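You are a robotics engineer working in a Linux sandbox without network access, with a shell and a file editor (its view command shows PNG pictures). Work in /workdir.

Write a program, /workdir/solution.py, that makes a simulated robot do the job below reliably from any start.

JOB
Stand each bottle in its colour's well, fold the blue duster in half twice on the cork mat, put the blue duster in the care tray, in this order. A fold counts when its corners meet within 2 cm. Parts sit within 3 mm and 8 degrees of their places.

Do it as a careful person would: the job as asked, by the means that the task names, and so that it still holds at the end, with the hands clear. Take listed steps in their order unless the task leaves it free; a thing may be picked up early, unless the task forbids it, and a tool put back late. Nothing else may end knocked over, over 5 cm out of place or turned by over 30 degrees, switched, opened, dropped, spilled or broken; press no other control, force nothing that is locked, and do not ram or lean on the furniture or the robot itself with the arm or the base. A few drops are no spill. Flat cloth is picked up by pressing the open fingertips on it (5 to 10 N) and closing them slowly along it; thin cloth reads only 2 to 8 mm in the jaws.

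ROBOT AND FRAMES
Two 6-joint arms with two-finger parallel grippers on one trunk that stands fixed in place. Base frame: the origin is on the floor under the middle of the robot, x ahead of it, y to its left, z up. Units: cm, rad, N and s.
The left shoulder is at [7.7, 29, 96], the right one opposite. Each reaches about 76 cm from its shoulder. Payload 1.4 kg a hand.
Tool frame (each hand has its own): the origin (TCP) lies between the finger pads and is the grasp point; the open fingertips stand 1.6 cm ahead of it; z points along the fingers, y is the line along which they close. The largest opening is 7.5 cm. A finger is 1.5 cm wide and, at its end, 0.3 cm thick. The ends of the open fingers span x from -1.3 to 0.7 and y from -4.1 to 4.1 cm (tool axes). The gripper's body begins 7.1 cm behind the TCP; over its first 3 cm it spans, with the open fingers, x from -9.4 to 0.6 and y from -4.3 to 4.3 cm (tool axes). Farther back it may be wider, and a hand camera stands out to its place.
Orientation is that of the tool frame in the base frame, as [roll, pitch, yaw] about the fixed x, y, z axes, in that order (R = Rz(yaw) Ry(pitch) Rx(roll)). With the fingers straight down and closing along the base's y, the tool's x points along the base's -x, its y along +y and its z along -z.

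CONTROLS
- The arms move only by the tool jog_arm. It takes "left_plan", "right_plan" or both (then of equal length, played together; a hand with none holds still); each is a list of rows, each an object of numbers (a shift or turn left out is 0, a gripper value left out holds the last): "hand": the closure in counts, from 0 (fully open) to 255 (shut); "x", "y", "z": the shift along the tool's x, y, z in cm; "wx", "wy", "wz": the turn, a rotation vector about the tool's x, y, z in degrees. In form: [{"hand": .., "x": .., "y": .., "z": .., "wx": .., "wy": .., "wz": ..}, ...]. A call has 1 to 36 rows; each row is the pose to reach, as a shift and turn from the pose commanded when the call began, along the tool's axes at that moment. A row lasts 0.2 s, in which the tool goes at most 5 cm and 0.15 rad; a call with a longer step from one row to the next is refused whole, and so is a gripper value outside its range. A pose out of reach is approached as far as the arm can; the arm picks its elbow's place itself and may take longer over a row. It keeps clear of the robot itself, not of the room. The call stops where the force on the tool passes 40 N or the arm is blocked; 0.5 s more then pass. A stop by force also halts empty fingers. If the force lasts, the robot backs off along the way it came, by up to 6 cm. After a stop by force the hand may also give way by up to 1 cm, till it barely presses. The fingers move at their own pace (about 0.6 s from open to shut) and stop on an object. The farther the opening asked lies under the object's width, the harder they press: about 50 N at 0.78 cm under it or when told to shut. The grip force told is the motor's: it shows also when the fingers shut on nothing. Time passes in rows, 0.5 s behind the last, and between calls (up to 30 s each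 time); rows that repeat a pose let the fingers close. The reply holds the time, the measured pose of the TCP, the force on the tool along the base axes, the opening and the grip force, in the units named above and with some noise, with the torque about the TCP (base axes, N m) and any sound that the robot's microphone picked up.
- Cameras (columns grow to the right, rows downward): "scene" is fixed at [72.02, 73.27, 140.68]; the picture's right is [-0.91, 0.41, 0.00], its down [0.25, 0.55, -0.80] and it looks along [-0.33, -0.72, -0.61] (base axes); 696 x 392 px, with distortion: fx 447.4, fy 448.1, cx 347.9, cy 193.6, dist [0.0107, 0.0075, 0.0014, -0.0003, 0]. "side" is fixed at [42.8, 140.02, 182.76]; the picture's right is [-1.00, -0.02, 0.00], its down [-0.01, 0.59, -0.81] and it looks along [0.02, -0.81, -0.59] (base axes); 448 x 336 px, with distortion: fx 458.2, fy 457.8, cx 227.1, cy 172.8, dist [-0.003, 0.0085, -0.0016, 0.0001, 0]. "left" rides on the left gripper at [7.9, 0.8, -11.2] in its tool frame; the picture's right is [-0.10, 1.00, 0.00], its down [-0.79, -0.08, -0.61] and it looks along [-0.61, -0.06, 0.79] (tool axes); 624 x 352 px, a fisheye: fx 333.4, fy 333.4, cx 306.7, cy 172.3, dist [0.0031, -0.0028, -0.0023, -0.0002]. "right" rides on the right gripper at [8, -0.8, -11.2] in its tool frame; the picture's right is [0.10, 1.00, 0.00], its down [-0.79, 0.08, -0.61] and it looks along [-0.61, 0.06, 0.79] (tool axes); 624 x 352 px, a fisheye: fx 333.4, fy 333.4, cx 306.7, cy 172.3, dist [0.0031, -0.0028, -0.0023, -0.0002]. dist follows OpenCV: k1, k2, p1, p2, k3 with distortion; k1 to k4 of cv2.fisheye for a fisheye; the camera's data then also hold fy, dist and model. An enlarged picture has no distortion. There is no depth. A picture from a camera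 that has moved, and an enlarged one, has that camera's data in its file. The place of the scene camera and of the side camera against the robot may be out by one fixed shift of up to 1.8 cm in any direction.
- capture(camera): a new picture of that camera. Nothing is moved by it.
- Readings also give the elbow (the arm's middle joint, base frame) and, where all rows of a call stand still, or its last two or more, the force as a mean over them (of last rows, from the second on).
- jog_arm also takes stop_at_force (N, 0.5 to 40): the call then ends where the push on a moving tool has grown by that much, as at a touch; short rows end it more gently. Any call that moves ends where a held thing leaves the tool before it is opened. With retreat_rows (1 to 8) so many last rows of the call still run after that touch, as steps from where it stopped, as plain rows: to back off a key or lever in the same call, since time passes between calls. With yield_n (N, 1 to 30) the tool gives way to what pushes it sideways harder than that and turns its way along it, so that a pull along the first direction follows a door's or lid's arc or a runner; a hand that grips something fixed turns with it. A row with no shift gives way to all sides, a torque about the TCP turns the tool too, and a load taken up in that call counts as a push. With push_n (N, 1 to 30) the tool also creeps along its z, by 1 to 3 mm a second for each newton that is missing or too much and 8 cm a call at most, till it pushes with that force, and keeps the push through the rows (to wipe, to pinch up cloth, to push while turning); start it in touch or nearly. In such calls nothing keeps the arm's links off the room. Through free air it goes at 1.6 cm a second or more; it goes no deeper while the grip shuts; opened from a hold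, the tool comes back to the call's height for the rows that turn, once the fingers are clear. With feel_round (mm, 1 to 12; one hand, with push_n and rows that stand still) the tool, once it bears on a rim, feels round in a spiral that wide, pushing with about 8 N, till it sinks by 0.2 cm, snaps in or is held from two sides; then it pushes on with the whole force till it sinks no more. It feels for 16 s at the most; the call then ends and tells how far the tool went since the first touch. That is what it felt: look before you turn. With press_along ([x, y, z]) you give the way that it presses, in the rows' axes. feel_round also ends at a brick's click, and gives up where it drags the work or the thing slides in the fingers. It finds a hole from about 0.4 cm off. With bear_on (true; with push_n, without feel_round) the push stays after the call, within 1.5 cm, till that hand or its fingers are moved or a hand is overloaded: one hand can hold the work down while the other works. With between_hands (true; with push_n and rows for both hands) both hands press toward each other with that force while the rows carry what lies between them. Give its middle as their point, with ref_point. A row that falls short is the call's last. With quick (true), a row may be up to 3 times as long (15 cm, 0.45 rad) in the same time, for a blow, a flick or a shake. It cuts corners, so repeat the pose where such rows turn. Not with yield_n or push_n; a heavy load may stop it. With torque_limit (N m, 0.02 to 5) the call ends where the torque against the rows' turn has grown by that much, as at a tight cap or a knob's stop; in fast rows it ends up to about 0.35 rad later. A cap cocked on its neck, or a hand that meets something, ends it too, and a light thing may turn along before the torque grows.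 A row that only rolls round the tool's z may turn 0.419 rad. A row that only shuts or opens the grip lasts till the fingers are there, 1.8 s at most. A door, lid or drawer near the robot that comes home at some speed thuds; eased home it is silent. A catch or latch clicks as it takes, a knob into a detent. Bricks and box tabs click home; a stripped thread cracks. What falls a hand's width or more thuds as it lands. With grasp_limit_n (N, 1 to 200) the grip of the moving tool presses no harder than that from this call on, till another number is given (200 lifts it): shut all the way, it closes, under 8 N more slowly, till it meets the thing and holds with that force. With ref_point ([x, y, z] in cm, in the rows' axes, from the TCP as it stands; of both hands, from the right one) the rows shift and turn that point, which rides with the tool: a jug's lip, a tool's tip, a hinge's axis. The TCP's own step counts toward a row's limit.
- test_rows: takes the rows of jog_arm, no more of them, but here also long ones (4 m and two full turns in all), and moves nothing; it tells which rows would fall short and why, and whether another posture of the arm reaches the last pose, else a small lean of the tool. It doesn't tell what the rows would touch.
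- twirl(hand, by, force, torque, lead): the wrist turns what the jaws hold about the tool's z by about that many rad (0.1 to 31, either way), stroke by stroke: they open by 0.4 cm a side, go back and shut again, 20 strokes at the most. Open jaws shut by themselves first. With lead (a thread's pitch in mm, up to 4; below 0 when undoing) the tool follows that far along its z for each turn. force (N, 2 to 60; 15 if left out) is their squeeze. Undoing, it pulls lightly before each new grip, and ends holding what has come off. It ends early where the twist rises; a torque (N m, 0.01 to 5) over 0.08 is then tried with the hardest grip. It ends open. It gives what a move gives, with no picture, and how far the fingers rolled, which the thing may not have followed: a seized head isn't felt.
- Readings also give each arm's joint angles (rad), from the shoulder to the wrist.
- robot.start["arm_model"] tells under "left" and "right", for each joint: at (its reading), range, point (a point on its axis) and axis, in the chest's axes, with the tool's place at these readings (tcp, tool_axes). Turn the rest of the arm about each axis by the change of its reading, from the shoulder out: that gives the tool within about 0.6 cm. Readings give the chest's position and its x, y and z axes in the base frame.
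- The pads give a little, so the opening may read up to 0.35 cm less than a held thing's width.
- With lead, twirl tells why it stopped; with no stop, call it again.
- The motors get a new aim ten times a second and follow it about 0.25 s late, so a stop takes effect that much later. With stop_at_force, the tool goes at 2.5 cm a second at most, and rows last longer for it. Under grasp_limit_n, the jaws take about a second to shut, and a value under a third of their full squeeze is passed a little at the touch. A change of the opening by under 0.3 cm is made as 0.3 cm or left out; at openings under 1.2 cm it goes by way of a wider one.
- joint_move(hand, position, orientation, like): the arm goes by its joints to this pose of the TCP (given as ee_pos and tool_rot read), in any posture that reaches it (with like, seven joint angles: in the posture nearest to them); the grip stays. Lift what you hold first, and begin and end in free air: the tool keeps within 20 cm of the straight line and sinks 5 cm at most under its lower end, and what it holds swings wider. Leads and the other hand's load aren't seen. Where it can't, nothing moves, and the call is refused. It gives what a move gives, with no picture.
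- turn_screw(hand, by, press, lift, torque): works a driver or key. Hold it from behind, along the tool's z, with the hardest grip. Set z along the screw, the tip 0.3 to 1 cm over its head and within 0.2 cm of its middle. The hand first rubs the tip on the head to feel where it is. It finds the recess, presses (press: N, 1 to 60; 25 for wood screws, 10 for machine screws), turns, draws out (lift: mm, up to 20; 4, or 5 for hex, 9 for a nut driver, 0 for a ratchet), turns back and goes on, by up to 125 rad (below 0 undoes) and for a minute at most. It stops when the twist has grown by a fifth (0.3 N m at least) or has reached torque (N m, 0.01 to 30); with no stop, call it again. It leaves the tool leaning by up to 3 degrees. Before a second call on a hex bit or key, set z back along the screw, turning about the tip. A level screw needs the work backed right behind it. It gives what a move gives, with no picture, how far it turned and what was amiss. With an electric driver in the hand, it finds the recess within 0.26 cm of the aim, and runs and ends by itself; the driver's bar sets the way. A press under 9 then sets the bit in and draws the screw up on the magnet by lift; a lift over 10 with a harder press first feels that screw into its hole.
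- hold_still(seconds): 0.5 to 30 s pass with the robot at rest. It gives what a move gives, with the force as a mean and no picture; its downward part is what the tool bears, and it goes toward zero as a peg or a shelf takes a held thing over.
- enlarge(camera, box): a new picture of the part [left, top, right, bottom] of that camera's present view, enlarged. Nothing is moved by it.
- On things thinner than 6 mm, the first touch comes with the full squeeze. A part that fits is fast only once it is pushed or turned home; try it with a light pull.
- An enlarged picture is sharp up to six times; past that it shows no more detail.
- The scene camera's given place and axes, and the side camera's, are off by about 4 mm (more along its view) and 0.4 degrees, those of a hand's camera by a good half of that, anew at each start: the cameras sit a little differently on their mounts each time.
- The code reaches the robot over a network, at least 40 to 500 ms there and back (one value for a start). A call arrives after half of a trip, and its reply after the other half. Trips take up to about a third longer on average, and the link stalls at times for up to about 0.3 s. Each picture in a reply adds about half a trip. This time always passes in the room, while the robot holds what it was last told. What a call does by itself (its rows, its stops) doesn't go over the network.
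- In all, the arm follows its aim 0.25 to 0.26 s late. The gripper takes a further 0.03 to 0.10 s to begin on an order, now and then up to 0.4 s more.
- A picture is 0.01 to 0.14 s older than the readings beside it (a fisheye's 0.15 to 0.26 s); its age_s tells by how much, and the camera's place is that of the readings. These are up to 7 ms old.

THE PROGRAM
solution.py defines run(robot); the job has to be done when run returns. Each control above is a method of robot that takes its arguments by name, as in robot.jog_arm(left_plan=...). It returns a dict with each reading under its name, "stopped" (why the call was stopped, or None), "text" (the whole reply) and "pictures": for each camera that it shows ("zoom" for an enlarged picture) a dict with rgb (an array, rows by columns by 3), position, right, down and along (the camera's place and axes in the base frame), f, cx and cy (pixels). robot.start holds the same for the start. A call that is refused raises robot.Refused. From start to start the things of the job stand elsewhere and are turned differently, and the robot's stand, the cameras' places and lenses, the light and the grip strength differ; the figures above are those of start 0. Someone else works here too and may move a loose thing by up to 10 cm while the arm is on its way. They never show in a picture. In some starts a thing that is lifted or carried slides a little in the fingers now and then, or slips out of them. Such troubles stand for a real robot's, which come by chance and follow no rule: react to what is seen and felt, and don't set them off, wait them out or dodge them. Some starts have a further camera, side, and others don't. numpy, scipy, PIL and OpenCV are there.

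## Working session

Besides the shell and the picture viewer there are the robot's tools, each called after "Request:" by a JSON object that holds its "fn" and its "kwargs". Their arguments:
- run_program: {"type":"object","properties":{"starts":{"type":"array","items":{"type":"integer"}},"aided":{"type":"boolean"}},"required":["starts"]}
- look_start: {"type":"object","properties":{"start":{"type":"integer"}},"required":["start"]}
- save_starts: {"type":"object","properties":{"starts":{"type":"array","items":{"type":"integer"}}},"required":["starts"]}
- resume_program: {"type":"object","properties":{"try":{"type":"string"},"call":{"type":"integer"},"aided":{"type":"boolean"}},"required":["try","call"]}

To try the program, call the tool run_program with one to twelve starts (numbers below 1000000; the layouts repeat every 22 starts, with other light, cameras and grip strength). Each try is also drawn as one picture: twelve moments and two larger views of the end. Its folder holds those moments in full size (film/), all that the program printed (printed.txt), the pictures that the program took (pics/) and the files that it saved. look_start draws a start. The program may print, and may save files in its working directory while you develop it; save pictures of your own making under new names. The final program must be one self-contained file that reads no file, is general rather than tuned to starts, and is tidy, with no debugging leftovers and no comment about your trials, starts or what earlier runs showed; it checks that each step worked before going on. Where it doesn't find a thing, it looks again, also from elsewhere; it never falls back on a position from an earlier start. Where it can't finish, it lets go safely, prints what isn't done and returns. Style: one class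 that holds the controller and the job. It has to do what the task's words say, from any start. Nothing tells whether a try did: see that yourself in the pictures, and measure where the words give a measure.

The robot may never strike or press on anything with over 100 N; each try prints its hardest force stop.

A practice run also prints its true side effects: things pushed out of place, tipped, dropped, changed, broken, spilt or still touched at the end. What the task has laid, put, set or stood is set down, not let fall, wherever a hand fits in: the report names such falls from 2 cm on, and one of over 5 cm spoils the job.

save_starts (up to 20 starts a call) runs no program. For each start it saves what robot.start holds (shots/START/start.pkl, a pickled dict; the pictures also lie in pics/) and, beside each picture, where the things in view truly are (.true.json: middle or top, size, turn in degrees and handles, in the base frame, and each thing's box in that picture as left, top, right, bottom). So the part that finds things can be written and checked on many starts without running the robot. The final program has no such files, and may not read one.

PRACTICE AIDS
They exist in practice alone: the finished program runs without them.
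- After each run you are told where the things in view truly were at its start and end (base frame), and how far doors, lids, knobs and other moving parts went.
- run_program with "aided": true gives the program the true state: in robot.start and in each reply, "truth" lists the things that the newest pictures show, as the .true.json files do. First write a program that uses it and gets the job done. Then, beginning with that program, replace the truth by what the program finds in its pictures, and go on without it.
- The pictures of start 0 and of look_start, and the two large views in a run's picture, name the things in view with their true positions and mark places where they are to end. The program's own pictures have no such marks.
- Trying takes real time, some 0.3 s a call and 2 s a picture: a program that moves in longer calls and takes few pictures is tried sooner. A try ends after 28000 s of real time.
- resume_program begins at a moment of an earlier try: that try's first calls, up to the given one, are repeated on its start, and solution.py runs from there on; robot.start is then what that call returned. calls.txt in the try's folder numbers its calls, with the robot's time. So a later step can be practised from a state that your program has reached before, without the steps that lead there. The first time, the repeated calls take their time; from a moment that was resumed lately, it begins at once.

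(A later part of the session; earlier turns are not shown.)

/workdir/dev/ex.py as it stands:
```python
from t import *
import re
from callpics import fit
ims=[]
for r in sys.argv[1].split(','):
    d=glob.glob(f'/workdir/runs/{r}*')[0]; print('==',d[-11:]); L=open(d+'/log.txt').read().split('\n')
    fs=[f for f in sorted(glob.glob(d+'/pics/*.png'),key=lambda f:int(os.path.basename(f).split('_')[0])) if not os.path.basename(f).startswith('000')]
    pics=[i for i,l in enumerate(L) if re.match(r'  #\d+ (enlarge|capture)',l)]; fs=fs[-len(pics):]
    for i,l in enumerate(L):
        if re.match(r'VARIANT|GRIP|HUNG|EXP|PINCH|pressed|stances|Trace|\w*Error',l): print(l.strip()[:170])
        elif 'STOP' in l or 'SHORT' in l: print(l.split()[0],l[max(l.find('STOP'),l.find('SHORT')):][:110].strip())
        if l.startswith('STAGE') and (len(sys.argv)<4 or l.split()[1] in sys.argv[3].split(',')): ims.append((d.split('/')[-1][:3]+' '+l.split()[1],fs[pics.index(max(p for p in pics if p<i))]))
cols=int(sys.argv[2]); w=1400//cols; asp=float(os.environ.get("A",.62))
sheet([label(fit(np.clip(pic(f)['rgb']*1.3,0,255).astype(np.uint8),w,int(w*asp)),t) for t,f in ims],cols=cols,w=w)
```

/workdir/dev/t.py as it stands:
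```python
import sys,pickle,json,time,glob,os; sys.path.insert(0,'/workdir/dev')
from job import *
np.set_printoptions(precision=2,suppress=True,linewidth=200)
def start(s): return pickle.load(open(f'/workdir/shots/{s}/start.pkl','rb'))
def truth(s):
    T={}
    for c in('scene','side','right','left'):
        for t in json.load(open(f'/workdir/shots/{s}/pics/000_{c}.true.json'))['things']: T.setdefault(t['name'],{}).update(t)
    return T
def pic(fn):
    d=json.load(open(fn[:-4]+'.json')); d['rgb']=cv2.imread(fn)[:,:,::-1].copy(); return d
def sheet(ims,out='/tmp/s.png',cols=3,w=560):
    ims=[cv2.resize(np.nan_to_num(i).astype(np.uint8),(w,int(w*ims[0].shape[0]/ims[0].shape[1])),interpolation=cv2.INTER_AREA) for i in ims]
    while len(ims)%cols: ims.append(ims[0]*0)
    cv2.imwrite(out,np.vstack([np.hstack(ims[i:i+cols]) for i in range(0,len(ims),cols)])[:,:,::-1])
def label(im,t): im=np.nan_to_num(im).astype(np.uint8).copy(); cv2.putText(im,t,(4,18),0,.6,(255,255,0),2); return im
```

```bash
cd /workdir/dev; A=.7 python3 ex.py 088_start110,088_start112,088_start119,088_start113,088_start116,088_start131 6 lifted2,under2,taken2,top2,down2,survey2 > /tmp/o.txt; grep -E "^==|EXP (survey1|lifted2|under2|taken2|drawn2|top2|down2|survey2)|PINCH end|SHORT|STOP" /tmp/o.txt | cut -c1-150; grep -h PAGE ../runs/088*/log.txt
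```

```text
== 88_start110
#148 STOP stopped in row 7 (right hand): the force on the tool changed by as much as was asked; the commanded pose
#175 STOP stopped in row 3 (right hand): the force on the tool changed by as much as was asked; the commanded pose
#194 STOP stopped in row 3 (right hand): the force on the tool changed by as much as was asked; the commanded pose
#216 SHORT left (row 17: the arm can't take that pose from this posture; short by 0.2 cm and 0.0 rad)
#217 SHORT left (row 1: the arm can't take that pose from this posture; short by 1.7 cm and 0.0 rad)
EXP survey1 ((-2.90, -19.70, 0.50), (-2.90, -19.80, 0.10), (-3.20, 9.90, 0.30), (-3.10, 8.80, 1.50)) d [ 0.1  1.1 28.5 28.6 29.6 29.7] 3D [ 1.6 29.7]
EXP lifted2 ((-3.50, -19.10, 0.50), (-3.40, -19.40, 0.10), (-3.90, 10.10, 0.20), (-4.00, 9.00, 1.50)) d [ 0.3  1.1 28.1 28.4 29.2 29.5] 3D [ 1.7 29.5]
EXP under2 ((-3.50, -19.10, 0.50), (-3.40, -19.40, 0.10), (-2.30, 8.60, 0.20), (-2.60, 7.30, 1.50)) d [ 0.3  1.3 26.4 26.7 27.7 28. ] 3D [ 1.9 28. ]
PINCH end 0.25
EXP taken2 ((-3.50, -19.10, 0.50), (-3.50, -19.40, 0.10), (-2.10, 8.60, 0.20), (-2.60, 7.20, 1.60)) d [ 0.3  1.5 26.3 26.6 27.7 28. ] 3D [ 2. 28.]
EXP drawn2 ((-5.70, -12.30, 0.50), (-5.60, -12.60, 0.10), (-0.80, 16.70, 0.20), (-1.20, 15.40, 1.50)) d [ 0.3  1.4 28.1 28.3 29.4 29.7] 3D [ 1.9 29.7]
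EXP top2 ((-5.70, -12.30, 0.50), (-5.60, -12.60, 0.10), (-3.30, 3.00, 8.50), (-4.80, 3.20, 6.40)) d [ 0.3  1.5 15.5 15.5 15.8 15.8] 3D [ 2.6 17.9]
EXP down2 ((-5.70, -12.30, 0.70), (-5.60, -12.60, 0.10), (-6.60, -7.90, 0.40), (-6.70, -6.80, 0.80)) d [0.3 1.1 4.5 4.8 5.6 5.9] 3D [1.2 5.9]
#297 SHORT left (row 5: the arm would meet the other arm; short by 1.7 cm and 0.052 rad)
#299 SHORT left (row 3: the arm would meet the other arm; short by 2.0 cm and 0.052 rad)
#300 SHORT left (row 1: the arm would meet the other arm; short by 1.5 cm and 0.035 rad)
EXP survey2 ((-5.70, -12.30, 0.70), (-5.60, -12.60, 0.10), (-6.60, -7.90, 0.40), (-6.80, -6.90, 0.90)) d [0.3 1.  4.5 4.8 5.5 5.8] 3D [1.1 5.9]
EXP survey2 ((-4.50, -1.00, 1.30), (-4.80, 0.50, 0.80), (-3.80, -3.40, 0.20), (-5.40, -2.40, 1.00)) d [1.5 1.7 1.9 2.5 3.  4. ] 3D [1.7 4.1]
== 88_start112
#140 STOP stopped in row 4 (right hand): the force on the tool changed by as much as was asked; the commanded pose
#158 STOP stopped in row 3 (right hand): the force on the tool changed by as much as was asked; the commanded pose
#177 STOP stopped in row 4 (right hand): the force on the tool changed by as much as was asked; the commanded pose
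#199 SHORT left (row 17: the arm can't take that pose from this posture; short by 0.1 cm and 0.0 rad)
#200 SHORT left (row 1: the arm can't take that pose from this posture; short by 0.9 cm and 0.0 rad)
EXP survey1 ((-4.40, -20.40, 0.10), (-5.40, -18.50, 0.30), (-8.30, 10.50, 0.40), (-3.30, 8.20, 1.10)) d [ 2.1  5.5 26.8 28.6 29.1 31.1] 3D [ 5.5 31.1]
EXP lifted2 ((-5.10, -19.70, 0.10), (-6.00, -17.80, 0.30), (-8.30, 10.80, 0.50), (-4.20, 8.90, 1.10)) d [ 2.1  4.5 26.8 28.6 28.7 30.7] 3D [ 4.6 30.7]
EXP under2 ((-5.10, -19.70, 0.10), (-6.00, -17.80, 0.30), (-5.60, 8.00, 0.20), (-3.00, 5.70, 1.00)) d [ 2.1  3.5 23.7 25.5 25.8 27.7] 3D [ 3.6 27.7]
PINCH end 0.23
EXP taken2 ((-5.10, -19.70, 0.10), (-6.00, -17.80, 0.30), (-5.60, 7.90, 0.90), (-2.80, 5.30, 1.00)) d [ 2.1  3.8 23.3 25.1 25.7 27.6] 3D [ 3.8 27.6]
EXP drawn2 ((-6.20, -12.70, 0.10), (-7.00, -11.10, 0.20), (-4.50, 15.60, 0.70), (-2.30, 13.10, 1.30)) d [ 1.8  3.3 24.7 26.1 26.8 28.4] 3D [ 3.4 28.4]
EXP top2 ((-6.10, -12.60, 0.10), (-7.00, -11.10, 0.20), (-5.00, 4.70, 8.50), (-4.00, 2.50, 8.00)) d [ 1.7  2.4 13.9 15.2 15.9 17.3] 3D [ 2.5 19.3]
EXP down2 ((-6.10, -12.70, 0.10), (-7.00, -11.20, 0.10), (-7.10, -9.60, 0.90), (-8.20, -11.40, 0.40)) d [1.2 1.6 1.7 2.1 2.5 3.3] 3D [1.7 3.4]
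#265 SHORT left (row 4: the arm would meet the other arm; short by 1.6 cm and 0.035 rad)
#267 SHORT left (row 3: the arm would meet the other arm; short by 2.1 cm and 0.035 rad)
#268 SHORT left (row 1: the arm would meet the other arm; short by 1.7 cm and 0.035 rad)
EXP survey2 ((-6.10, -12.70, 0.10), (-7.00, -11.20, 0.10), (-7.10, -10.00, 0.80), (-8.00, -11.30, 0.40)) d [1.  1.2 1.6 1.7 2.4 2.9] 3D [1.4 3. ]
EXP survey2 ((-6.00, -12.50, 0.10), (-7.00, -11.00, 0.10), (-6.20, -9.50, 0.70), (-7.70, -11.10, 0.40)) d [0.7 1.7 1.8 2.2 2.2 3. ] 3D [1.8 3.1]
EXP survey2 ((-5.30, -9.40, 0.10), (-3.20, -0.80, 1.50), (-2.80, -3.90, 0.30), (-6.50, -8.40, 0.20)) d [1.6 3.1 5.8 6.  8.3 8.9] 3D [3.3 9. ]
== 88_start119
#117 STOP stopped in row 6 (right hand): the force on the tool changed by as much as was asked; the commanded pose
#135 STOP stopped in row 4 (right hand): the force on the tool changed by as much as was asked; the commanded pose
#154 STOP stopped in row 3 (right hand): the force on the tool changed by as much as was asked; the commanded pose
EXP survey1 ((-4.70, -20.40, 0.60), (-6.50, -19.80, 0.10), (-4.40, 7.80, 0.20), (-3.40, 8.90, 0.30)) d [ 1.5  1.9 27.7 28.2 28.9 29.3] 3D [ 2.  29.3]
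EXP lifted2 ((-5.10, -19.70, 0.50), (-6.90, -19.80, 0.10), (-5.10, 8.20, 0.30), (-5.20, 9.10, 0.50)) d [ 0.9  1.8 27.9 28.1 28.8 28.9] 3D [ 1.8 29. ]
EXP under2 ((-5.10, -19.70, 0.50), (-6.90, -19.80, 0.10), (-4.20, 7.10, 0.10), (-3.80, 7.30, 0.30)) d [ 0.4  1.8 26.8 27.  27.  27.3] 3D [ 1.8 27.3]
PINCH end 0.26
EXP taken2 ((-5.10, -19.70, 0.50), (-6.90, -19.80, 0.10), (-3.90, 7.10, 0.10), (-3.70, 7.30, 0.40)) d [ 0.3  1.8 26.8 27.  27.1 27.3] 3D [ 1.8 27.3]
EXP drawn2 ((-5.90, -6.50, 0.50), (-8.10, -7.20, 0.60), (-2.60, 21.20, 0.20), (-2.40, 22.10, 0.50)) d [ 0.9  2.3 27.9 28.8 28.9 29.8] 3D [ 2.3 29.8]
EXP top2 ((-5.80, -6.50, 0.50), (-8.20, -7.20, 0.60), (-5.10, 6.20, 11.10), (-4.90, 5.70, 10.80)) d [ 0.5  2.5 12.2 12.7 13.3 13.8] 3D [ 2.5 17.3]
#246 SHORT left (row 10: the arm would meet the other arm; short by 0.8 cm and 0.017 rad)
EXP down2 ((-5.80, -6.60, 0.50), (-8.20, -7.30, 0.50), (-6.70, -6.50, 1.70), (-7.90, -8.20, 0.80)) d [0.9 0.9 1.7 2.1 2.5 2.6] 3D [1.5 2.7]
#249 SHORT left (row 1: the arm would meet the other arm; short by 0.8 cm and 0.0 rad)
EXP survey2 ((-5.80, -6.60, 0.50), (-8.10, -7.30, 0.20), (-6.30, -6.80, 0.40), (-7.00, -8.30, 0.10)) d [0.5 1.5 1.7 1.9 2.1 2.4] 3D [1.5 2.4]
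EXP survey2 ((-20.70, -13.00, 0.10), (-18.60, -10.80, 0.60), (-20.90, -14.90, 0.30), (-21.30, -12.70, 0.30)) d [0.7 1.9 2.2 3.  3.3 4.7] 3D [1.9 4.7]
== 88_start113
#127 STOP stopped in row 6 (right hand): the force on the tool changed by as much as was asked; the commanded pose
#191 STOP stopped in row 6 (right hand): the force on the tool changed by as much as was asked; the commanded pose
#209 STOP stopped in row 4 (right hand): the force on the tool changed by as much as was asked; the commanded pose
#232 SHORT right(row 3: the arm is stretched; short by 2.1 cm and 0.017 rad)
EXP survey1 ((2.50, 9.40, 0.30), (1.20, 9.50, 0.20), (1.60, -19.40, 0.10), (1.80, -18.70, 0.40)) d [ 0.7  1.3 28.1 28.2 28.8 28.9] 3D [ 1.3 28.9]
EXP lifted2 ((1.70, 9.70, 0.60), (1.00, 9.70, 0.30), (1.20, -19.10, 0.10), (1.30, -18.20, 0.40)) d [ 0.7  0.9 27.9 27.9 28.8 28.8] 3D [ 1.  28.8]
EXP under2 ((2.30, 8.70, 1.60), (0.40, 8.70, 1.10), (1.20, -19.10, 0.10), (1.30, -18.20, 0.40)) d [ 0.9  1.9 26.9 26.9 27.8 27.8] 3D [ 2.  27.9]
PINCH end 0.24
EXP taken2 ((2.70, 8.40, 1.20), (0.40, 8.80, 0.20), (1.10, -19.10, 0.10), (1.20, -18.20, 0.30)) d [ 0.9  2.3 26.6 27.  27.5 27.9] 3D [ 2.5 27.9]
#308 STOP stopped in row 6 (left hand): the arm was blocked; the commanded pose is now the measured one LEANT the l
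EXP drawn2 ((1.20, 11.80, 0.30), (0.00, 12.00, 0.40), (0.00, -17.30, 0.10), (0.10, -16.30, 0.40)) d [ 1.   1.2 28.1 28.3 29.1 29.3] 3D [ 1.2 29.3]
EXP top2 ((2.40, -3.30, 4.10), (-5.00, 4.40, 5.10), (0.00, -17.30, 0.10), (0.10, -16.30, 0.40)) d [ 1.  10.7 13.2 14.2 21.3 22.3] 3D [10.7 22.8]
EXP down2 ((3.00, -13.60, 0.10), (-5.40, -7.00, 1.50), (0.00, -17.30, 0.10), (0.10, -16.40, 0.30)) d [ 0.9  4.   4.8 10.7 10.9 11.6] 3D [ 4.  11.7]
#319 SHORT left (row 2: the arm would meet the other arm; short by 0.7 cm and 0.017 rad)
#321 SHORT left (row 3: the arm would meet the other arm; short by 1.0 cm and 0.087 rad)
EXP survey2 ((3.10, -13.60, 0.10), (-5.30, -8.30, 2.50), (0.00, -17.30, 0.10), (0.20, -16.40, 0.20)) d [ 0.9  4.   4.8  9.8  9.9 10.4] 3D [ 4.  10.7]
EXP survey2 ((-12.00, -23.30, -0.10), (-3.00, -23.70, 1.70), (-10.60, -19.20, 0.10), (-10.40, -20.00, 0.30)) d [0.8 3.7 4.3 8.3 8.8 9. ] 3D [3.7 9.2]
EXP survey2 ((-12.00, -23.30, -0.10), (-3.00, -23.70, 1.70), (-10.60, -19.20, 0.10), (-10.40, -20.00, 0.30)) d [0.8 3.7 4.3 8.3 8.8 9. ] 3D [3.7 9.2]
EXP survey2 ((-12.00, -23.30, -0.20), (-3.00, -23.60, 1.40), (-10.60, -19.20, 0.10), (-10.40, -19.90, 0.30)) d [0.7 3.8 4.3 8.3 8.8 9. ] 3D [3.8 9.1]
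EXP survey2 ((-12.00, -23.30, -0.20), (-3.00, -23.60, 1.40), (-10.60, -19.20, 0.10), (-10.40, -19.90, 0.30)) d [0.7 3.8 4.3 8.3 8.8 9. ] 3D [3.8 9.1]
EXP survey2 ((-12.00, -23.30, -0.20), (-3.00, -23.60, 1.40), (-10.60, -19.20, 0.10), (-10.40, -19.90, 0.30)) d [0.7 3.8 4.3 8.3 8.8 9. ] 3D [3.8 9.1]
EXP survey2 ((-12.00, -23.30, -0.20), (-3.00, -23.60, 1.40), (-10.60, -19.20, 0.10), (-10.40, -19.90, 0.30)) d [0.7 3.8 4.3 8.3 8.8 9. ] 3D [3.8 9.1]
EXP survey2 ((-12.00, -23.30, -0.20), (-3.00, -23.60, 1.40), (-10.60, -19.20, 0.10), (-10.40, -19.90, 0.30)) d [0.7 3.8 4.3 8.3 8.8 9. ] 3D [3.8 9.1]
== 88_start116
#117 STOP stopped in row 4 (right hand): the force on the tool changed by as much as was asked; the commanded pose
#146 STOP stopped in row 3 (right hand): the force on the tool changed by as much as was asked; the commanded pose
#164 STOP stopped in row 4 (right hand): the force on the tool changed by as much as was asked; the commanded pose
#186 SHORT left (row 17: the arm can't take that pose from this posture; short by 0.0 cm and 0.0 rad)
#187 SHORT left (row 1: the arm can't take that pose from this posture; short by 0.9 cm and 0.0 rad)
EXP survey1 ((1.30, -19.90, 1.30), (1.60, -19.70, 0.30), (1.80, 9.90, 0.20), (1.80, 9.00, 1.20)) d [ 0.4  0.9 28.7 28.9 29.6 29.8] 3D [ 1.3 29.8]
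EXP lifted2 ((-0.40, -19.20, 1.40), (0.10, -19.20, 0.40), (-0.40, 10.20, 0.20), (-0.50, 9.30, 1.20)) d [ 0.5  0.9 28.5 28.5 29.4 29.4] 3D [ 1.3 29.4]
EXP under2 ((-0.40, -19.20, 1.40), (0.10, -19.20, 0.50), (0.20, 9.70, 0.10), (0.00, 8.20, 1.30)) d [ 0.5  1.5 27.4 27.4 28.9 28.9] 3D [ 1.9 28.9]
PINCH end 0.18
EXP taken2 ((-0.40, -19.20, 1.30), (0.10, -19.30, 0.40), (0.20, 9.90, 0.10), (0.10, 8.10, 1.50)) d [ 0.5  1.8 27.3 27.4 29.1 29.2] 3D [ 2.3 29.2]
#242 STOP stopped in row 7 (left hand): the arm was blocked (forearm on something outside); the commanded pose is n
EXP drawn2 ((0.20, -17.90, 1.50), (0.20, -19.00, 0.80), (0.90, 10.40, 0.20), (-1.80, 10.60, 2.00)) d [ 1.1  2.7 28.3 28.6 29.4 29.7] 3D [ 3.3 29.7]
EXP top2 ((0.20, -17.90, 1.60), (0.20, -19.00, 0.80), (0.90, 10.40, 0.10), (-0.80, -3.20, 10.70)) d [ 1.1 13.7 14.7 15.8 28.3 29.4] 3D [17.3 29.4]
#250 SHORT left (row 8: the arm would meet the other arm; short by 0.4 cm and 0.017 rad)
EXP down2 ((0.10, -17.90, 1.60), (0.20, -19.00, 0.80), (5.70, -0.50, 0.10), (-2.30, -17.50, 3.20)) d [ 1.1  2.4  2.9 18.3 18.8 19.3] 3D [ 2.9 19.3]
#253 SHORT left (row 3: the arm would meet the other arm; short by 1.4 cm and 0.07 rad)
#254 SHORT left (row 1: the arm would meet the other arm; short by 1.6 cm and 0.035 rad)
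EXP survey2 ((0.20, -17.90, 1.50), (0.20, -19.00, 0.70), (5.70, -0.50, 0.10), (-2.00, -18.30, 0.50)) d [ 1.1  2.2  2.3 18.2 19.3 19.4] 3D [ 2.3 19.4]
== 88_start131
#128 STOP stopped in row 4 (left hand): the force on the tool changed by as much as was asked; the commanded pose n
#175 STOP stopped in row 3 (left hand): the force on the tool changed by as much as was asked; the commanded pose n
#196 STOP stopped in row 4 (left hand): the force on the tool changed by as much as was asked; the commanded pose n
#243 STOP stopped in row 15 (right hand): the held thing left the tool; the commanded pose is now the measured one
EXP survey1 ((-5.00, 10.00, 0.20), (-4.70, -19.40, 0.10), (-4.20, -19.50, 0.10), (-4.50, 9.60, 0.50)) d [ 0.5  0.6 29.  29.1 29.4 29.5] 3D [ 0.7 29.5]
EXP lifted2 ((-5.80, 10.30, 0.20), (-5.00, -19.30, 0.10), (-4.70, -19.10, 0.10), (-5.60, 9.70, 0.40)) d [ 0.4  0.6 28.8 29.  29.4 29.6] 3D [ 0.7 29.6]
EXP under2 ((-4.10, 7.60, 0.20), (-5.00, -19.20, 0.10), (-4.70, -19.10, 0.10), (-3.90, 5.90, 0.50)) d [ 0.3  1.7 25.  25.1 26.7 26.8] 3D [ 1.7 26.8]
PINCH end 0.00
EXP taken2 ((-3.90, 7.60, 0.10), (-5.00, -19.20, 0.10), (-4.70, -19.10, 0.10), (-3.80, 5.80, 0.40)) d [ 0.3  1.8 24.9 25.  26.7 26.8] 3D [ 1.8 26.8]
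EXP survey1 ((-3.80, 7.60, 0.10), (-5.00, -19.20, 0.10), (-4.70, -19.10, 0.10), (-3.60, 5.90, 0.40)) d [ 0.3  1.7 25.  25.1 26.7 26.8] 3D [ 1.7 26.8]
#309 STOP stopped in row 3 (right hand): the force on the tool changed by as much as was asked; the commanded pose
PAGE [-12.61 -11.5 ] -9.26 [14.46 30.06] 13.13 -1.23
PAGE [-13.25 -11.69] -7.59 [14.82 28.62] 12.85 -0.57
PAGE [ -6.41 -16.88] -3.50 [13.97 31.6 ] 11.47 -0.86
PAGE [ -6.63 -18.57] -1.01 [14.63 31.13] 14.16 -0.36
PAGE [-13.53  -6.46] -8.30 [15.13 28.88] 13.59 -0.51
```

View /tmp/s.png

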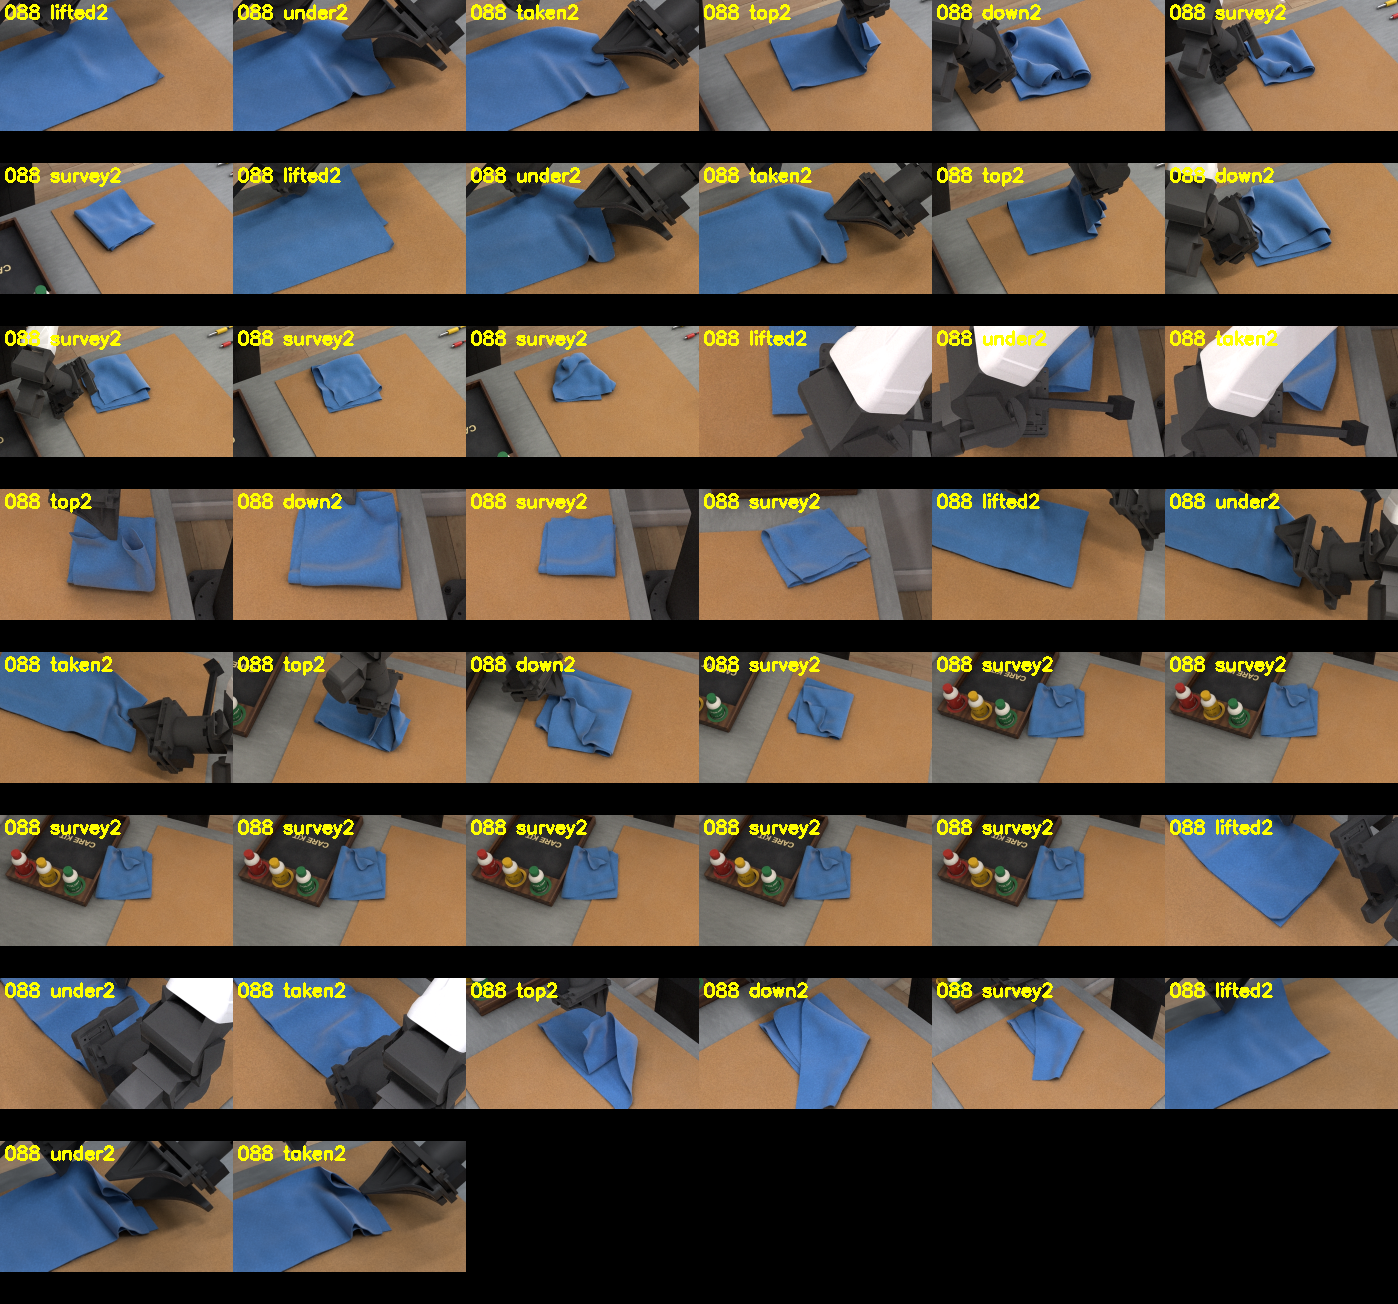

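```bash
cd /workdir; ls; ls dev bak; for n in $(seq 30 86); do d=$(ls -d runs/$(printf %03d $n)_* 2>/dev/null | head -1); [ -n "$d" ] && echo "$(basename $d) $(grep -h -m2 -E '^(VARIANT|EXP)' $d/log.txt | cut -c1-110 | tr '\n' '|') P:$(grep -h -E '^PINCH' $d/log.txt | sed 's/PINCH //;s/True/+/;s/False/-/;s/left /l/;s/right /r/' | tail -6 | tr '\n' ' ')"; done | cut -c1-260
```

```text
bak
dev
pics
queue.txt
runs
shots
solution.py
src
start0
bak:
src_082
src_086
src_087

dev:
__pycache__
armchk.py
armfit.npy
armfit.pkl
armfit.py
armfit2.py
armfit3.py
b.py
build.sh
callpics.py
chk.py
cp.py
crop.py
ctl.py
curls.py
dg.py
drift.py
e1.py
e2.py
e3.py
e4.py
e5.py
edges.py
elbow.py
ex.py
exp.py
fc.py
feet.py
geo2.py
grips.py
harness.py
job.py
kin.py
kit.py
maps.py
miss.py
mock.py
multi.py
pics.py
ps.py
replay.py
shorts.py
sum.py
t.py
tools.py
top.py
tops.py
tray.py
why.py
030_start4 VARIANT {ck: 018_start4/ck153.pkl, n: 175, dir: 1, u: (1, 1), a: (2.40, 2.40), w: 5, z: 2.50, zf: 1.20, flick:|EXP 5.11| P:+ lw0.22 
031_start4 VARIANT {ck: 018_start4/ck153.pkl, n: 175, a: (2, 3.20), w: 4.60, z: 1.80, lean: 0.85}|EXP 4.82| P:+ lw0.58 
032_start4 VARIANT {ck: 018_start4/ck153.pkl, n: 175, two: 1, a: (2.30, 2.30), z: 1.80, lean: 0.70, roll: 1.57, lroll: 0}|EXP 22.39| P:+ rw0.17 lw0.24 
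033_start4 VARIANT {ck: 018_start4/ck153.pkl, n: 175, a: (2.30, 2.30), lean: 0.60, b: 1.80}| P:
034_start4 VARIANT {ck: 018_start4/ck153.pkl, n: 175, kind: V, a: 2.30, b: 1.80, lean: 0.75, lh: -20}|EXP 5.92| P:
035_start4 VARIANT {ck: 018_start4/ck153.pkl, n: 175, kind: D, a: 2.30, b: 1.80, lean: 0.75, lh: -20}|EXP 8.10| P:
036_start4 VARIANT {ck: 018_start4/ck153.pkl, n: 175, a: 2.30, lean: 0.50}|EXP 19.37| P:+ rw0.19 lw0.19 
037_start4 VARIANT {ck: 018_start4/ck153.pkl, n: 175, a: 2.30, b: 1.80, lh: -15, span: 10.80}|EXP 5.69| P:+ rw0.29 + lw0.19 
038_start4 VARIANT {ck: 018_start4/ck153.pkl, n: 175, a: 2.30, w: 5}| P:
039_start4 VARIANT {ck: 018_start4/ck153.pkl, n: 175, a: 2.60, W: 11.50, lh: 45, ln: 2.60, b: 2.00}| P:+ rw0.26 
040_start4 VARIANT {ck: 018_start4/ck153.pkl, n: 175, a: 2.60, W: 12, lh: 0, ln: 3.40, b: 2.00}|EXP 5.34| P:+ rw0.26 + lw0.24 
041_start4 VARIANT {ck: 018_start4/ck153.pkl, n: 175, a: 2.60, W: 12, Wl: 12.80, lh: 0, ln: 3.40, ways: ((((9, 4), (16, 3|EXP 5.66| P:+ rw0.26 + lw0.58 
042_start4 VARIANT {ck: 018_start4/ck153.pkl, n: 192, Wl: 12.60, Wr: 1.50, dl: 0, lean: 0.50, rf: 45, o: 1.50, wipe: 4.50|EXP 2.87| P:
043_start4 VARIANT {ck: 018_start4/ck153.pkl, n: 192, Wl: 13.60, Wr: 1.20, ease: 0.30, dl: 0, lean: 0.50, rf: 45, o: 1.50|EXP 2.55| P:
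044_start4 VARIANT {ck: 018_start4/ck153.pkl, n: 192, Wl: 14.30, Wr: 1.30, dl: 0, lean: 0.50, rf: 45, o: 1.50, wipe: 4.50|EXP 3.81| P:
045_start4 VARIANT {ck: 018_start4/ck153.pkl, n: 192, Wl: 12.80, Wr: 2.30, dl: 0, lean: 0.50, rf: 45, o: 1.50, wipe: 4.50|EXP 1.63| P:
046_start4 VARIANT {ck: 018_start4/ck153.pkl, n: 192, Wl: 12.80, Wr: 2.30, dl: 0, lean: 0.50, rf: 0, o: 2.50, wipe: 4.50,|EXP 1.91| P:
047_start4 VARIANT {ck: 046_start4/ck208.pkl, n: 208, w: 6, a: 4, H: 10, y1: 8, way: ((0, 8), (-4, 4), (-5, 2.20))}| P:+ rw0.36 
048_start4 VARIANT {ck: 046_start4/ck208.pkl, n: 208, w: 6, a: 4, H: 19, y1: 7, way: ((5, 13), (-3, 4), (-5, 2.20))}| P:+ rw0.36 
049_start4 VARIANT {ck: 046_start4/ck208.pkl, n: 208, kind: ridge, w: 6, a: 1.00, H: 6, y1: 8, way: ((0, 6), (-5, 4), (-6| P:+ rw0.67 
050_start4 VARIANT {ck: 046_start4/ck208.pkl, n: 208, w: 6.50, a: 4.50, tilt: 0.10, turn: 1.00}| P:+ lw0.6 
051_start0 VARIANT {place1: ((3.30, 2.80)), wipe1: 4.00, open1: 2.50, place2: (3.30, 3.20), grip3: scoop, end3: 5.50, wip| P:+ lw0.23 rw0.2 + lw0.16 - lw0.8 rw0.0 - lw3.6 rw3.6 - lw0.0 rw0.26 + lw0.23 rw0.2 
052_start0  P:
053_start0 VARIANT {place1: ((3.30, 2.80)), wipe1: 4.00, open1: 2.50, place2: (3.30, 3.20), part3: 0.50, bite3: 3.20, end| P:+ lw0.16 + lw0.21 rw0.18 + rw0.19 + lw0.18 - rw4.18 - rw4.18 
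054_start7 EXP 1.05 ((-5.50, 28), (0, 21.50), (7, 14.70), (14, 8), (21, 3.80), (26.20, 3))|EXP 1.05 ((-10, 31), (-4, 28), (4, 25), (9, 21), (16, 14), (22, 6.50), (26.20, 3))| P:+ lw0.15 rw0.19 
055_start0  P:+ lw0.19 rw0.18 + lw0.32 rw0.31 + lw0.22 rw0.23 + lw0.19 rw0.18 + lw0.18 rw0.16 + lw0.22 rw0.18 
056_start11 EXP begin ((9.80, 9.40, 0.10), (-19.20, 5.90, 0.90), (-17.00, -22.20, 0.90), (11.30, -18.90, 0.90)) pair d [28|EXP seen-true [-0.27 -0.17] [ 0.33 -0.87]| P:+ lw0.18 rw0.22 
057_start11 EXP begin ((-16.10, 10.80, 0.10), (-16.00, 10.30, 0.90), (-18.00, -18.20, 1.90), (-16.80, -17.70, 1.00)) pair |EXP pinched ((-16.00, 10.80, 0.10), (-16.10, 8.80, 1.30), (-18.40, -16.80, 1.10), (-16.70, -17.10, 1.10)) pair| P:+ rw0.18 
058_start11 EXP begin ((-16.10, 10.80, 0.10), (-16.00, 10.30, 0.90), (-18.00, -18.20, 1.90), (-16.80, -17.70, 1.00)) pair |EXP pinched ((-15.70, 9.70, 0.10), (-16.30, 8.20, 1.10), (-15.40, -20.60, 0.40), (-16.60, -18.40, 0.50)) pair | P:+ rw0.18 
059_start11 EXP begin ((-16.10, 10.80, 0.10), (-16.00, 10.30, 0.90), (-18.00, -18.20, 1.90), (-16.80, -17.70, 1.00)) pair |EXP no pinch| P:+ rw0.18 - lw3.96 
060_start11 EXP begin ((-16.10, 10.80, 0.10), (-16.00, 10.30, 0.90), (-18.00, -18.20, 1.90), (-16.80, -17.70, 1.00)) pair |EXP row6 ((-16.10, 10.80, 0.10), (-16.00, 10.30, 0.90), (-17.90, -17.90, 2.00), (-16.80, -17.70, 1.00)) pair d| P:+ rw0.18 
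061_start11 EXP begin ((-16.10, 10.80, 0.10), (-16.00, 10.30, 0.90), (-18.00, -18.20, 1.90), (-16.80, -17.70, 1.00)) pair |EXP row6 ((-16.10, 10.80, 0.10), (-15.90, 10.30, 0.90), (-18.10, -18.30, 1.80), (-16.90, -17.80, 1.00)) pair d| P:+ rw0.18 
062_start11 EXP begin ((-16.10, 10.80, 0.10), (-16.00, 10.30, 0.90), (-18.00, -18.20, 1.90), (-16.80, -17.70, 1.00)) pair |EXP lifted right tip [-0.04  0.25  1.11] [ 0.06  7.44 -2.01] 0.22| P:+ rw0.22 + lw0.22 
063_start11 EXP begin ((-16.10, 10.80, 0.10), (-16.00, 10.30, 0.90), (-18.00, -18.20, 1.90), (-16.80, -17.70, 1.00)) pair |EXP lifted right tip [0.01 0.41 1.5 ] [ 0.1  12.87 -2.51] 0.22| P:+ rw0.22 + lw0.22 
064_start11 EXP begin ((-16.10, 10.80, 0.10), (-16.00, 10.30, 0.90), (-18.00, -18.20, 1.90), (-16.80, -17.70, 1.00)) pair |EXP lifted right tip [0.37 0.62 0.2 ] [ 0.82  6.19 -2.2 ] 0.22| P:+ rw0.22 + lw0.3 
065_start11 EXP begin ((-5.10, 10.50, 1.20), (-5.60, 9.20, 0.10), (-5.40, -18.70, 0.10), (-6.20, -17.70, 1.50)) pair d [ 1|EXP pinched ((-5.00, 10.00, 1.00), (-5.60, 9.20, 0.10), (-5.70, -16.00, 1.80), (-6.80, -15.90, 4.30)) pair d [| P:+ rw0.41 
066_start11 EXP begin ((-5.10, 10.50, 1.20), (-5.60, 9.20, 0.10), (-5.40, -18.70, 0.10), (-6.20, -17.70, 1.50)) pair d [ 1|EXP no pinch| P:+ rw0.18 - lw4.0 
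067_start11 EXP begin ((-5.00, 10.50, 0.20), (-5.20, 10.20, 0.10), (-5.60, 10.40, 2.30), (-6.30, 12.60, 0.30)) pair d [0.4|EXP before ((-5.00, 10.50, 0.20), (-5.20, 10.20, 0.10), (-5.60, 10.40, 2.30), (-6.30, 12.60, 0.30)) pair d [0.| P:
068_start11 EXP begin ((-5.10, 10.50, 1.20), (-5.60, 9.20, 0.10), (-5.40, -18.70, 0.10), (-6.20, -17.70, 1.50)) pair d [ 1|EXP pinched ((-6.20, 10.10, 0.30), (-5.70, 10.10, 0.10), (-6.10, -18.40, 0.10), (-6.80, -16.80, 1.40)) pair d | P:+ rw0.18 + lw0.18 
069_start11 EXP begin ((-5.10, 10.50, 1.20), (-5.60, 9.20, 0.10), (-5.40, -18.70, 0.10), (-6.20, -17.70, 1.50)) pair d [ 1|EXP pinched ((-7.20, 10.40, 0.20), (-6.90, 10.30, 0.10), (-6.10, -18.20, 0.20), (-7.10, -16.00, 1.50)) pair d | P:+ rw0.18 + lw0.18 
070_start11 EXP page,stow {}|EXP begin ((-5.10, 10.50, 1.20), (-5.60, 9.20, 0.10), (-5.40, -18.70, 0.10), (-6.20, -17.70, 1.50)) pair d [ 1| P:+ lw0.26 + rw0.3 
071_start11 EXP page,stow {lean: 0.60, place: (4, 3), part: 0.40, step3: 0.30}|EXP begin ((-5.10, 10.50, 1.20), (-5.60, 9.20, 0.10), (-5.40, -18.70, 0.10), (-6.20, -17.70, 1.50)) pair d [ 1| P:+ lw0.3 + rw0.33 
072_start11 EXP iron {z: (0.80, 0.40, 0.00)}|EXP begin ((-4.90, 9.80, 0.20), (-5.00, 9.60, 0.10), (-6.60, 8.50, 2.10), (-6.70, 10.40, 1.40)) pair d [0.2 1.| P:
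073_start11 EXP dab {d: (3, 1.50, 0.50)}|EXP begin ((-4.90, 9.80, 0.20), (-5.00, 9.60, 0.10), (-6.60, 8.50, 2.10), (-6.70, 10.40, 1.40)) pair d [0.2 1.| P:
074_start16  P:
075_start11 EXP sm,st,smt {}|EXP begin ((-4.90, 9.80, 0.20), (-5.00, 9.60, 0.10), (-6.60, 8.50, 2.10), (-6.70, 10.40, 1.40)) d [0.2 1.9 1.9| P:+ rw0.3 
076_start11 EXP st {spot3: {step: 0, lead: 0, push: 7}, x3: -1}|EXP begin ((-3.10, 11.70, 0.20), (-3.20, 11.50, 0.10), (-4.30, 10.80, 2.30), (-4.50, 12.50, 1.40)) d [0.2 1.3 | P:+ rw0.3 
077_start11 EXP st {along3: 1.00, x3: -1, end3: 7.50}|EXP begin ((-3.10, 11.70, 0.20), (-3.20, 11.50, 0.10), (-4.30, 10.80, 2.30), (-4.50, 12.50, 1.40)) d [0.2 1.3 | P:- rw4.48 
078_start11 EXP st {bite3: 1.50, spot3: {step: 0.30, lead: 0, push: 6, width: 3.60}, x3: -0.50}|EXP begin ((-3.10, 11.70, 0.20), (-3.20, 11.50, 0.10), (-4.30, 10.80, 2.30), (-4.50, 12.50, 1.40)) d [0.2 1.3 | P:+ rw0.52 
079_start11 EXP st {along3: 1.00, x3: -0.50, end3: 7.50}|EXP begin ((-3.10, 11.70, 0.20), (-3.20, 11.50, 0.10), (-4.30, 10.80, 2.30), (-4.50, 12.50, 1.40)) d [0.2 1.3 | P:- rw4.48 
080_start11 EXP crimp {cs: {step: 0.30, push: 6}}|EXP begin ((-4.90, 9.80, 0.20), (-5.00, 9.60, 0.10), (-6.60, 8.50, 2.10), (-6.70, 10.40, 1.40)) d [0.2 1.9 1.9| P:+ lw0.15 
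081_start11 EXP crimp {cs: {step: 0.30, push: 6}, cl: 1, pull: 3, clean: 0.70, cw: 3}|EXP begin ((-4.90, 9.80, 0.20), (-5.00, 9.60, 0.10), (-6.60, 8.50, 2.10), (-6.70, 10.40, 1.40)) d [0.2 1.9 1.9| P:+ lw0.18 
082_start44 VARIANT {back: 0, flips: 0, lax: 1, part: 0.50, dx: 0.80, bite2: 3.00, short: 4.00, crimp: 0, part3: 0.50, bit|EXP survey0 ((7.40, 4.80, 0.10), (-1.20, 8.40, 0.10), (6.20, 6.70, 1.50), (2.20, -10.10, 0.10)) d [ 2.2  7.6  | P:+ rw0.18 + lw0.29 + rw0
083_start45 EXP walk {}|EXP begin ((-4.90, 9.30, 0.10), (-5.00, -19.50, 0.60), (-5.00, -20.10, 0.70), (-5.60, 8.10, 1.00)) d [ 0.6  1.| P:+ lw0.5 
084_start45 EXP walk {walk: ((5, 1.20, 5), (9.50, 1.50, 5))}|EXP begin ((-4.90, 9.30, 0.10), (-5.00, -19.50, 0.60), (-5.00, -20.10, 0.70), (-5.60, 8.10, 1.00)) d [ 0.6  1.| P:+ lw0.35 
085_start45 EXP walk {l1: 4, walk: ((8.50, 1.20, 6))}|EXP begin ((-4.90, 9.30, 0.10), (-5.00, -19.50, 0.60), (-5.00, -20.10, 0.70), (-5.60, 8.10, 1.00)) d [ 0.6  1.| P:+ lw0.55 
086_start66 VARIANT {iron: 1}|EXP survey0 ((7.40, 4.80, 0.10), (-1.20, 8.40, 0.10), (6.20, 6.70, 1.50), (2.20, -10.10, 0.10)) d [ 2.2  7.6  | P:- lw6.98 - rw6.96 + lw0.31 walk 0.34 walk 0.38 + rw0.6 grep: runs/052_start0/log.txt: No such file or directory
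grep: runs/052_start0/log.txt: No such file or directory
grep: runs/074_start16/log.txt: No such file or directory
grep: runs/074_start16/log.txt: No such file or directory
```

```bash
cd /workdir/dev; A=.62 python3 ex.py 088_start115,088_start117,088_start120,088_start114 6 survey0 > /tmp/o.txt; grep -E "^==|EXP|HUNG" /tmp/o.txt | cut -c1-130
```

```text
== 88_start115
EXP survey0 ((9.20, 1.80, 0.10), (1.80, 10.20, 0.80), (8.80, 4.80, 3.70), (2.30, -11.80, 0.30)) d [ 3.   8.8 11.2 15.3 17.8 22. ] 
HUNG span 34.9 left w0.14 corner1 d1.1 right w0.24 corner3 d7.9
EXP survey0 ((-20.00, -4.40, 0.10), (0.10, 14.40, 4.20), (-8.70, -8.80, 0.10), (-6.20, -19.50, 0.90)) d [11.  12.1 20.5 24.8 27.5 
HUNG span 27.2 left w0.14 corner1 d0.8 right w0.16 corner0 d1.2
EXP survey0 ((6.40, -19.10, 4.40), (6.80, 8.20, 0.50), (-16.50, 10.70, 0.10), (-19.90, -18.50, 0.10)) d [23.4 26.3 27.3 29.4 37.6 
EXP survey0 ((5.00, -19.80, 3.00), (7.00, 8.00, 0.50), (-16.40, 10.70, 0.10), (-19.90, -18.50, 0.10)) d [23.6 24.9 27.9 29.4 37.3 
HUNG span 27.1 left w0.16 corner2 d1.3 right w0.17 corner3 d0.2
EXP survey0 ((-18.20, -21.40, 0.10), (-20.90, 7.80, 0.10), (6.20, 9.40, 4.40), (5.40, -18.30, 0.60)) d [23.8 27.1 27.7 29.3 37.1 3
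EXP survey0 ((-18.00, -21.40, 0.10), (-20.90, 7.80, 0.10), (3.40, 9.80, 2.40), (5.60, -17.90, 0.70)) d [23.9 24.4 27.8 29.3 36.9 3
HUNG span 27.3 left w0.17 corner1 d0.5 right w0.16 corner0 d1.1
EXP survey0 ((3.80, -18.70, 0.80), (6.20, 9.10, 3.10), (-18.80, 11.70, 0.10), (-20.10, -17.40, 0.10)) d [23.9 25.1 27.9 29.1 37.3 
EXP survey0 ((4.00, -18.40, 0.80), (5.70, 10.30, 0.30), (-18.90, 11.70, 0.10), (-19.90, -17.40, 0.10)) d [23.9 24.6 28.8 29.1 37.7
HUNG span 27.1 left w0.16 corner2 d0.5 right w0.18 corner3 d0.4
== 88_start117
EXP survey0 ((1.90, -1.30, 0.10), (-2.00, 8.60, 1.10), (3.00, 1.70, 4.70), (-11.00, -13.20, 0.10)) d [ 3.2  8.5 10.6 17.6 20.4 23.
HUNG span 40.3 left w0.15 corner1 d0.7 right w0.17 corner3 d0.1
EXP survey0 ((-2.70, -1.00, 0.10), (3.70, 19.20, 1.60), (-14.80, -1.40, 0.30), (5.90, -20.80, 0.10)) d [12.1 21.2 21.6 27.7 28.4 4
HUNG span 25.8 left w0.15 corner1 d0.8 right w0.17 corner2 d0.8
EXP survey0 ((-9.00, 10.30, 0.10), (10.50, 6.30, 0.30), (11.80, -17.70, 4.10), (-10.20, -18.60, 1.00)) d [19.9 22.  24.  28.9 32.4
EXP survey0 ((-8.80, 10.10, 0.10), (10.80, 6.50, 0.30), (9.00, -20.20, 1.80), (-9.70, -18.90, 1.00)) d [18.7 19.9 26.8 29.  32.6 3
HUNG span 26.2 left w0.15 corner0 d0.4 right w0.27 corner3 d0.8
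EXP survey0 ((10.80, 8.60, 3.20), (-10.20, 8.40, 0.10), (-11.70, -18.80, 0.60), (9.00, -18.00, 0.50)) d [20.7 21.  26.7 27.2 32.6 
EXP survey0 ((9.30, 9.90, 0.30), (-10.20, 8.40, 0.10), (-11.70, -18.80, 0.60), (9.50, -17.80, 1.00)) d [19.6 21.2 27.2 27.7 32.8 3
HUNG span 26.5 left w0.18 corner1 d1.2 right w0.17 corner2 d1.6
== 88_start120
EXP survey0 ((7.70, -0.30, 0.10), (-0.50, 5.70, 0.10), (8.40, 4.10, 1.90), (2.70, -14.30, 0.10)) d [ 4.5  9.  10.2 14.9 19.3 20.3]
HUNG span 30.3 left w0.26 corner1 d2.4 right w0.29 corner3 d1.3
EXP survey0 ((1.50, 0.40, 0.60), (16.10, 13.20, 2.90), (14.30, -6.30, 0.10), (16.50, -17.80, 0.90)) d [11.7 14.4 19.4 19.6 23.6 31
HUNG span 21.6 left w0.26 corner1 d2.4 right w0.19 corner0 d1.3
EXP survey0 ((16.00, -16.70, 4.50), (16.20, 4.20, 2.80), (3.10, 4.00, 1.90), (-7.00, -5.80, 0.10)) d [13.1 14.1 20.9 24.4 25.3 25.
HUNG span 26.3 left w0.19 corner3 d1.1 right w0.19 corner0 d1.3
EXP survey0 ((18.10, -18.00, 3.40), (-5.80, -20.60, 0.10), (-9.10, 8.70, 0.10), (15.90, 9.30, 3.20)) d [24.  25.  27.4 29.5 36.9 3
EXP survey0 ((18.30, -17.80, 3.50), (-5.70, -20.50, 0.10), (-9.10, 8.70, 0.10), (16.10, 9.90, 1.60)) d [24.2 25.2 27.8 29.4 37.4 3
HUNG span 26.8 left w0.19 corner2 d1.4 right w0.19 corner1 d0.9
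== 88_start114
EXP survey0 ((8.20, 3.60, 0.40), (-0.30, 7.90, 0.10), (9.00, -2.80, 2.70), (4.80, -9.60, 0.10)) d [ 6.4  8.   9.5 13.6 14.2 18.2] 
EXP survey0 ((7.40, 3.60, 0.50), (-1.10, 7.50, 0.10), (8.90, -2.70, 2.70), (4.80, -9.70, 0.10)) d [ 6.5  8.1  9.4 13.6 14.3 18.2] 
HUNG span 0.0 left w0.31 corner1 d4.5
EXP survey0 ((4.50, -2.10, 0.10), (2.50, -2.60, 7.10), (-6.20, -6.00, 2.00), (-14.30, -4.90, 0.30)) d [ 2.1  8.2  9.3 11.4 17.  19
HUNG span 29.1 left w0.28 corner1 d4.7 right w0.22 corner3 d3.3
EXP survey0 ((-12.00, -2.10, 1.30), (2.50, 11.20, 1.10), (-4.60, -3.80, 0.10), (3.30, -19.50, 1.10)) d [ 7.6 16.6 17.6 19.7 23.2 3
HUNG span 24.7 left w0.17 corner0 d1.5 right w0.2 corner3 d3.2
EXP survey0 ((5.00, 7.60, 4.70), (-19.80, 4.90, 0.70), (-12.10, -23.40, 0.00), (6.70, -12.40, 0.40)) d [20.1 21.8 24.9 29.3 31.6 3
EXP survey0 ((6.80, 7.90, 2.30), (-19.90, 4.90, 0.70), (-12.10, -23.40, 0.00), (7.60, -12.20, 0.10)) d [20.1 22.7 26.9 29.4 32.4 3
HUNG span 0.0 left w0.17 corner1 d0.8
```

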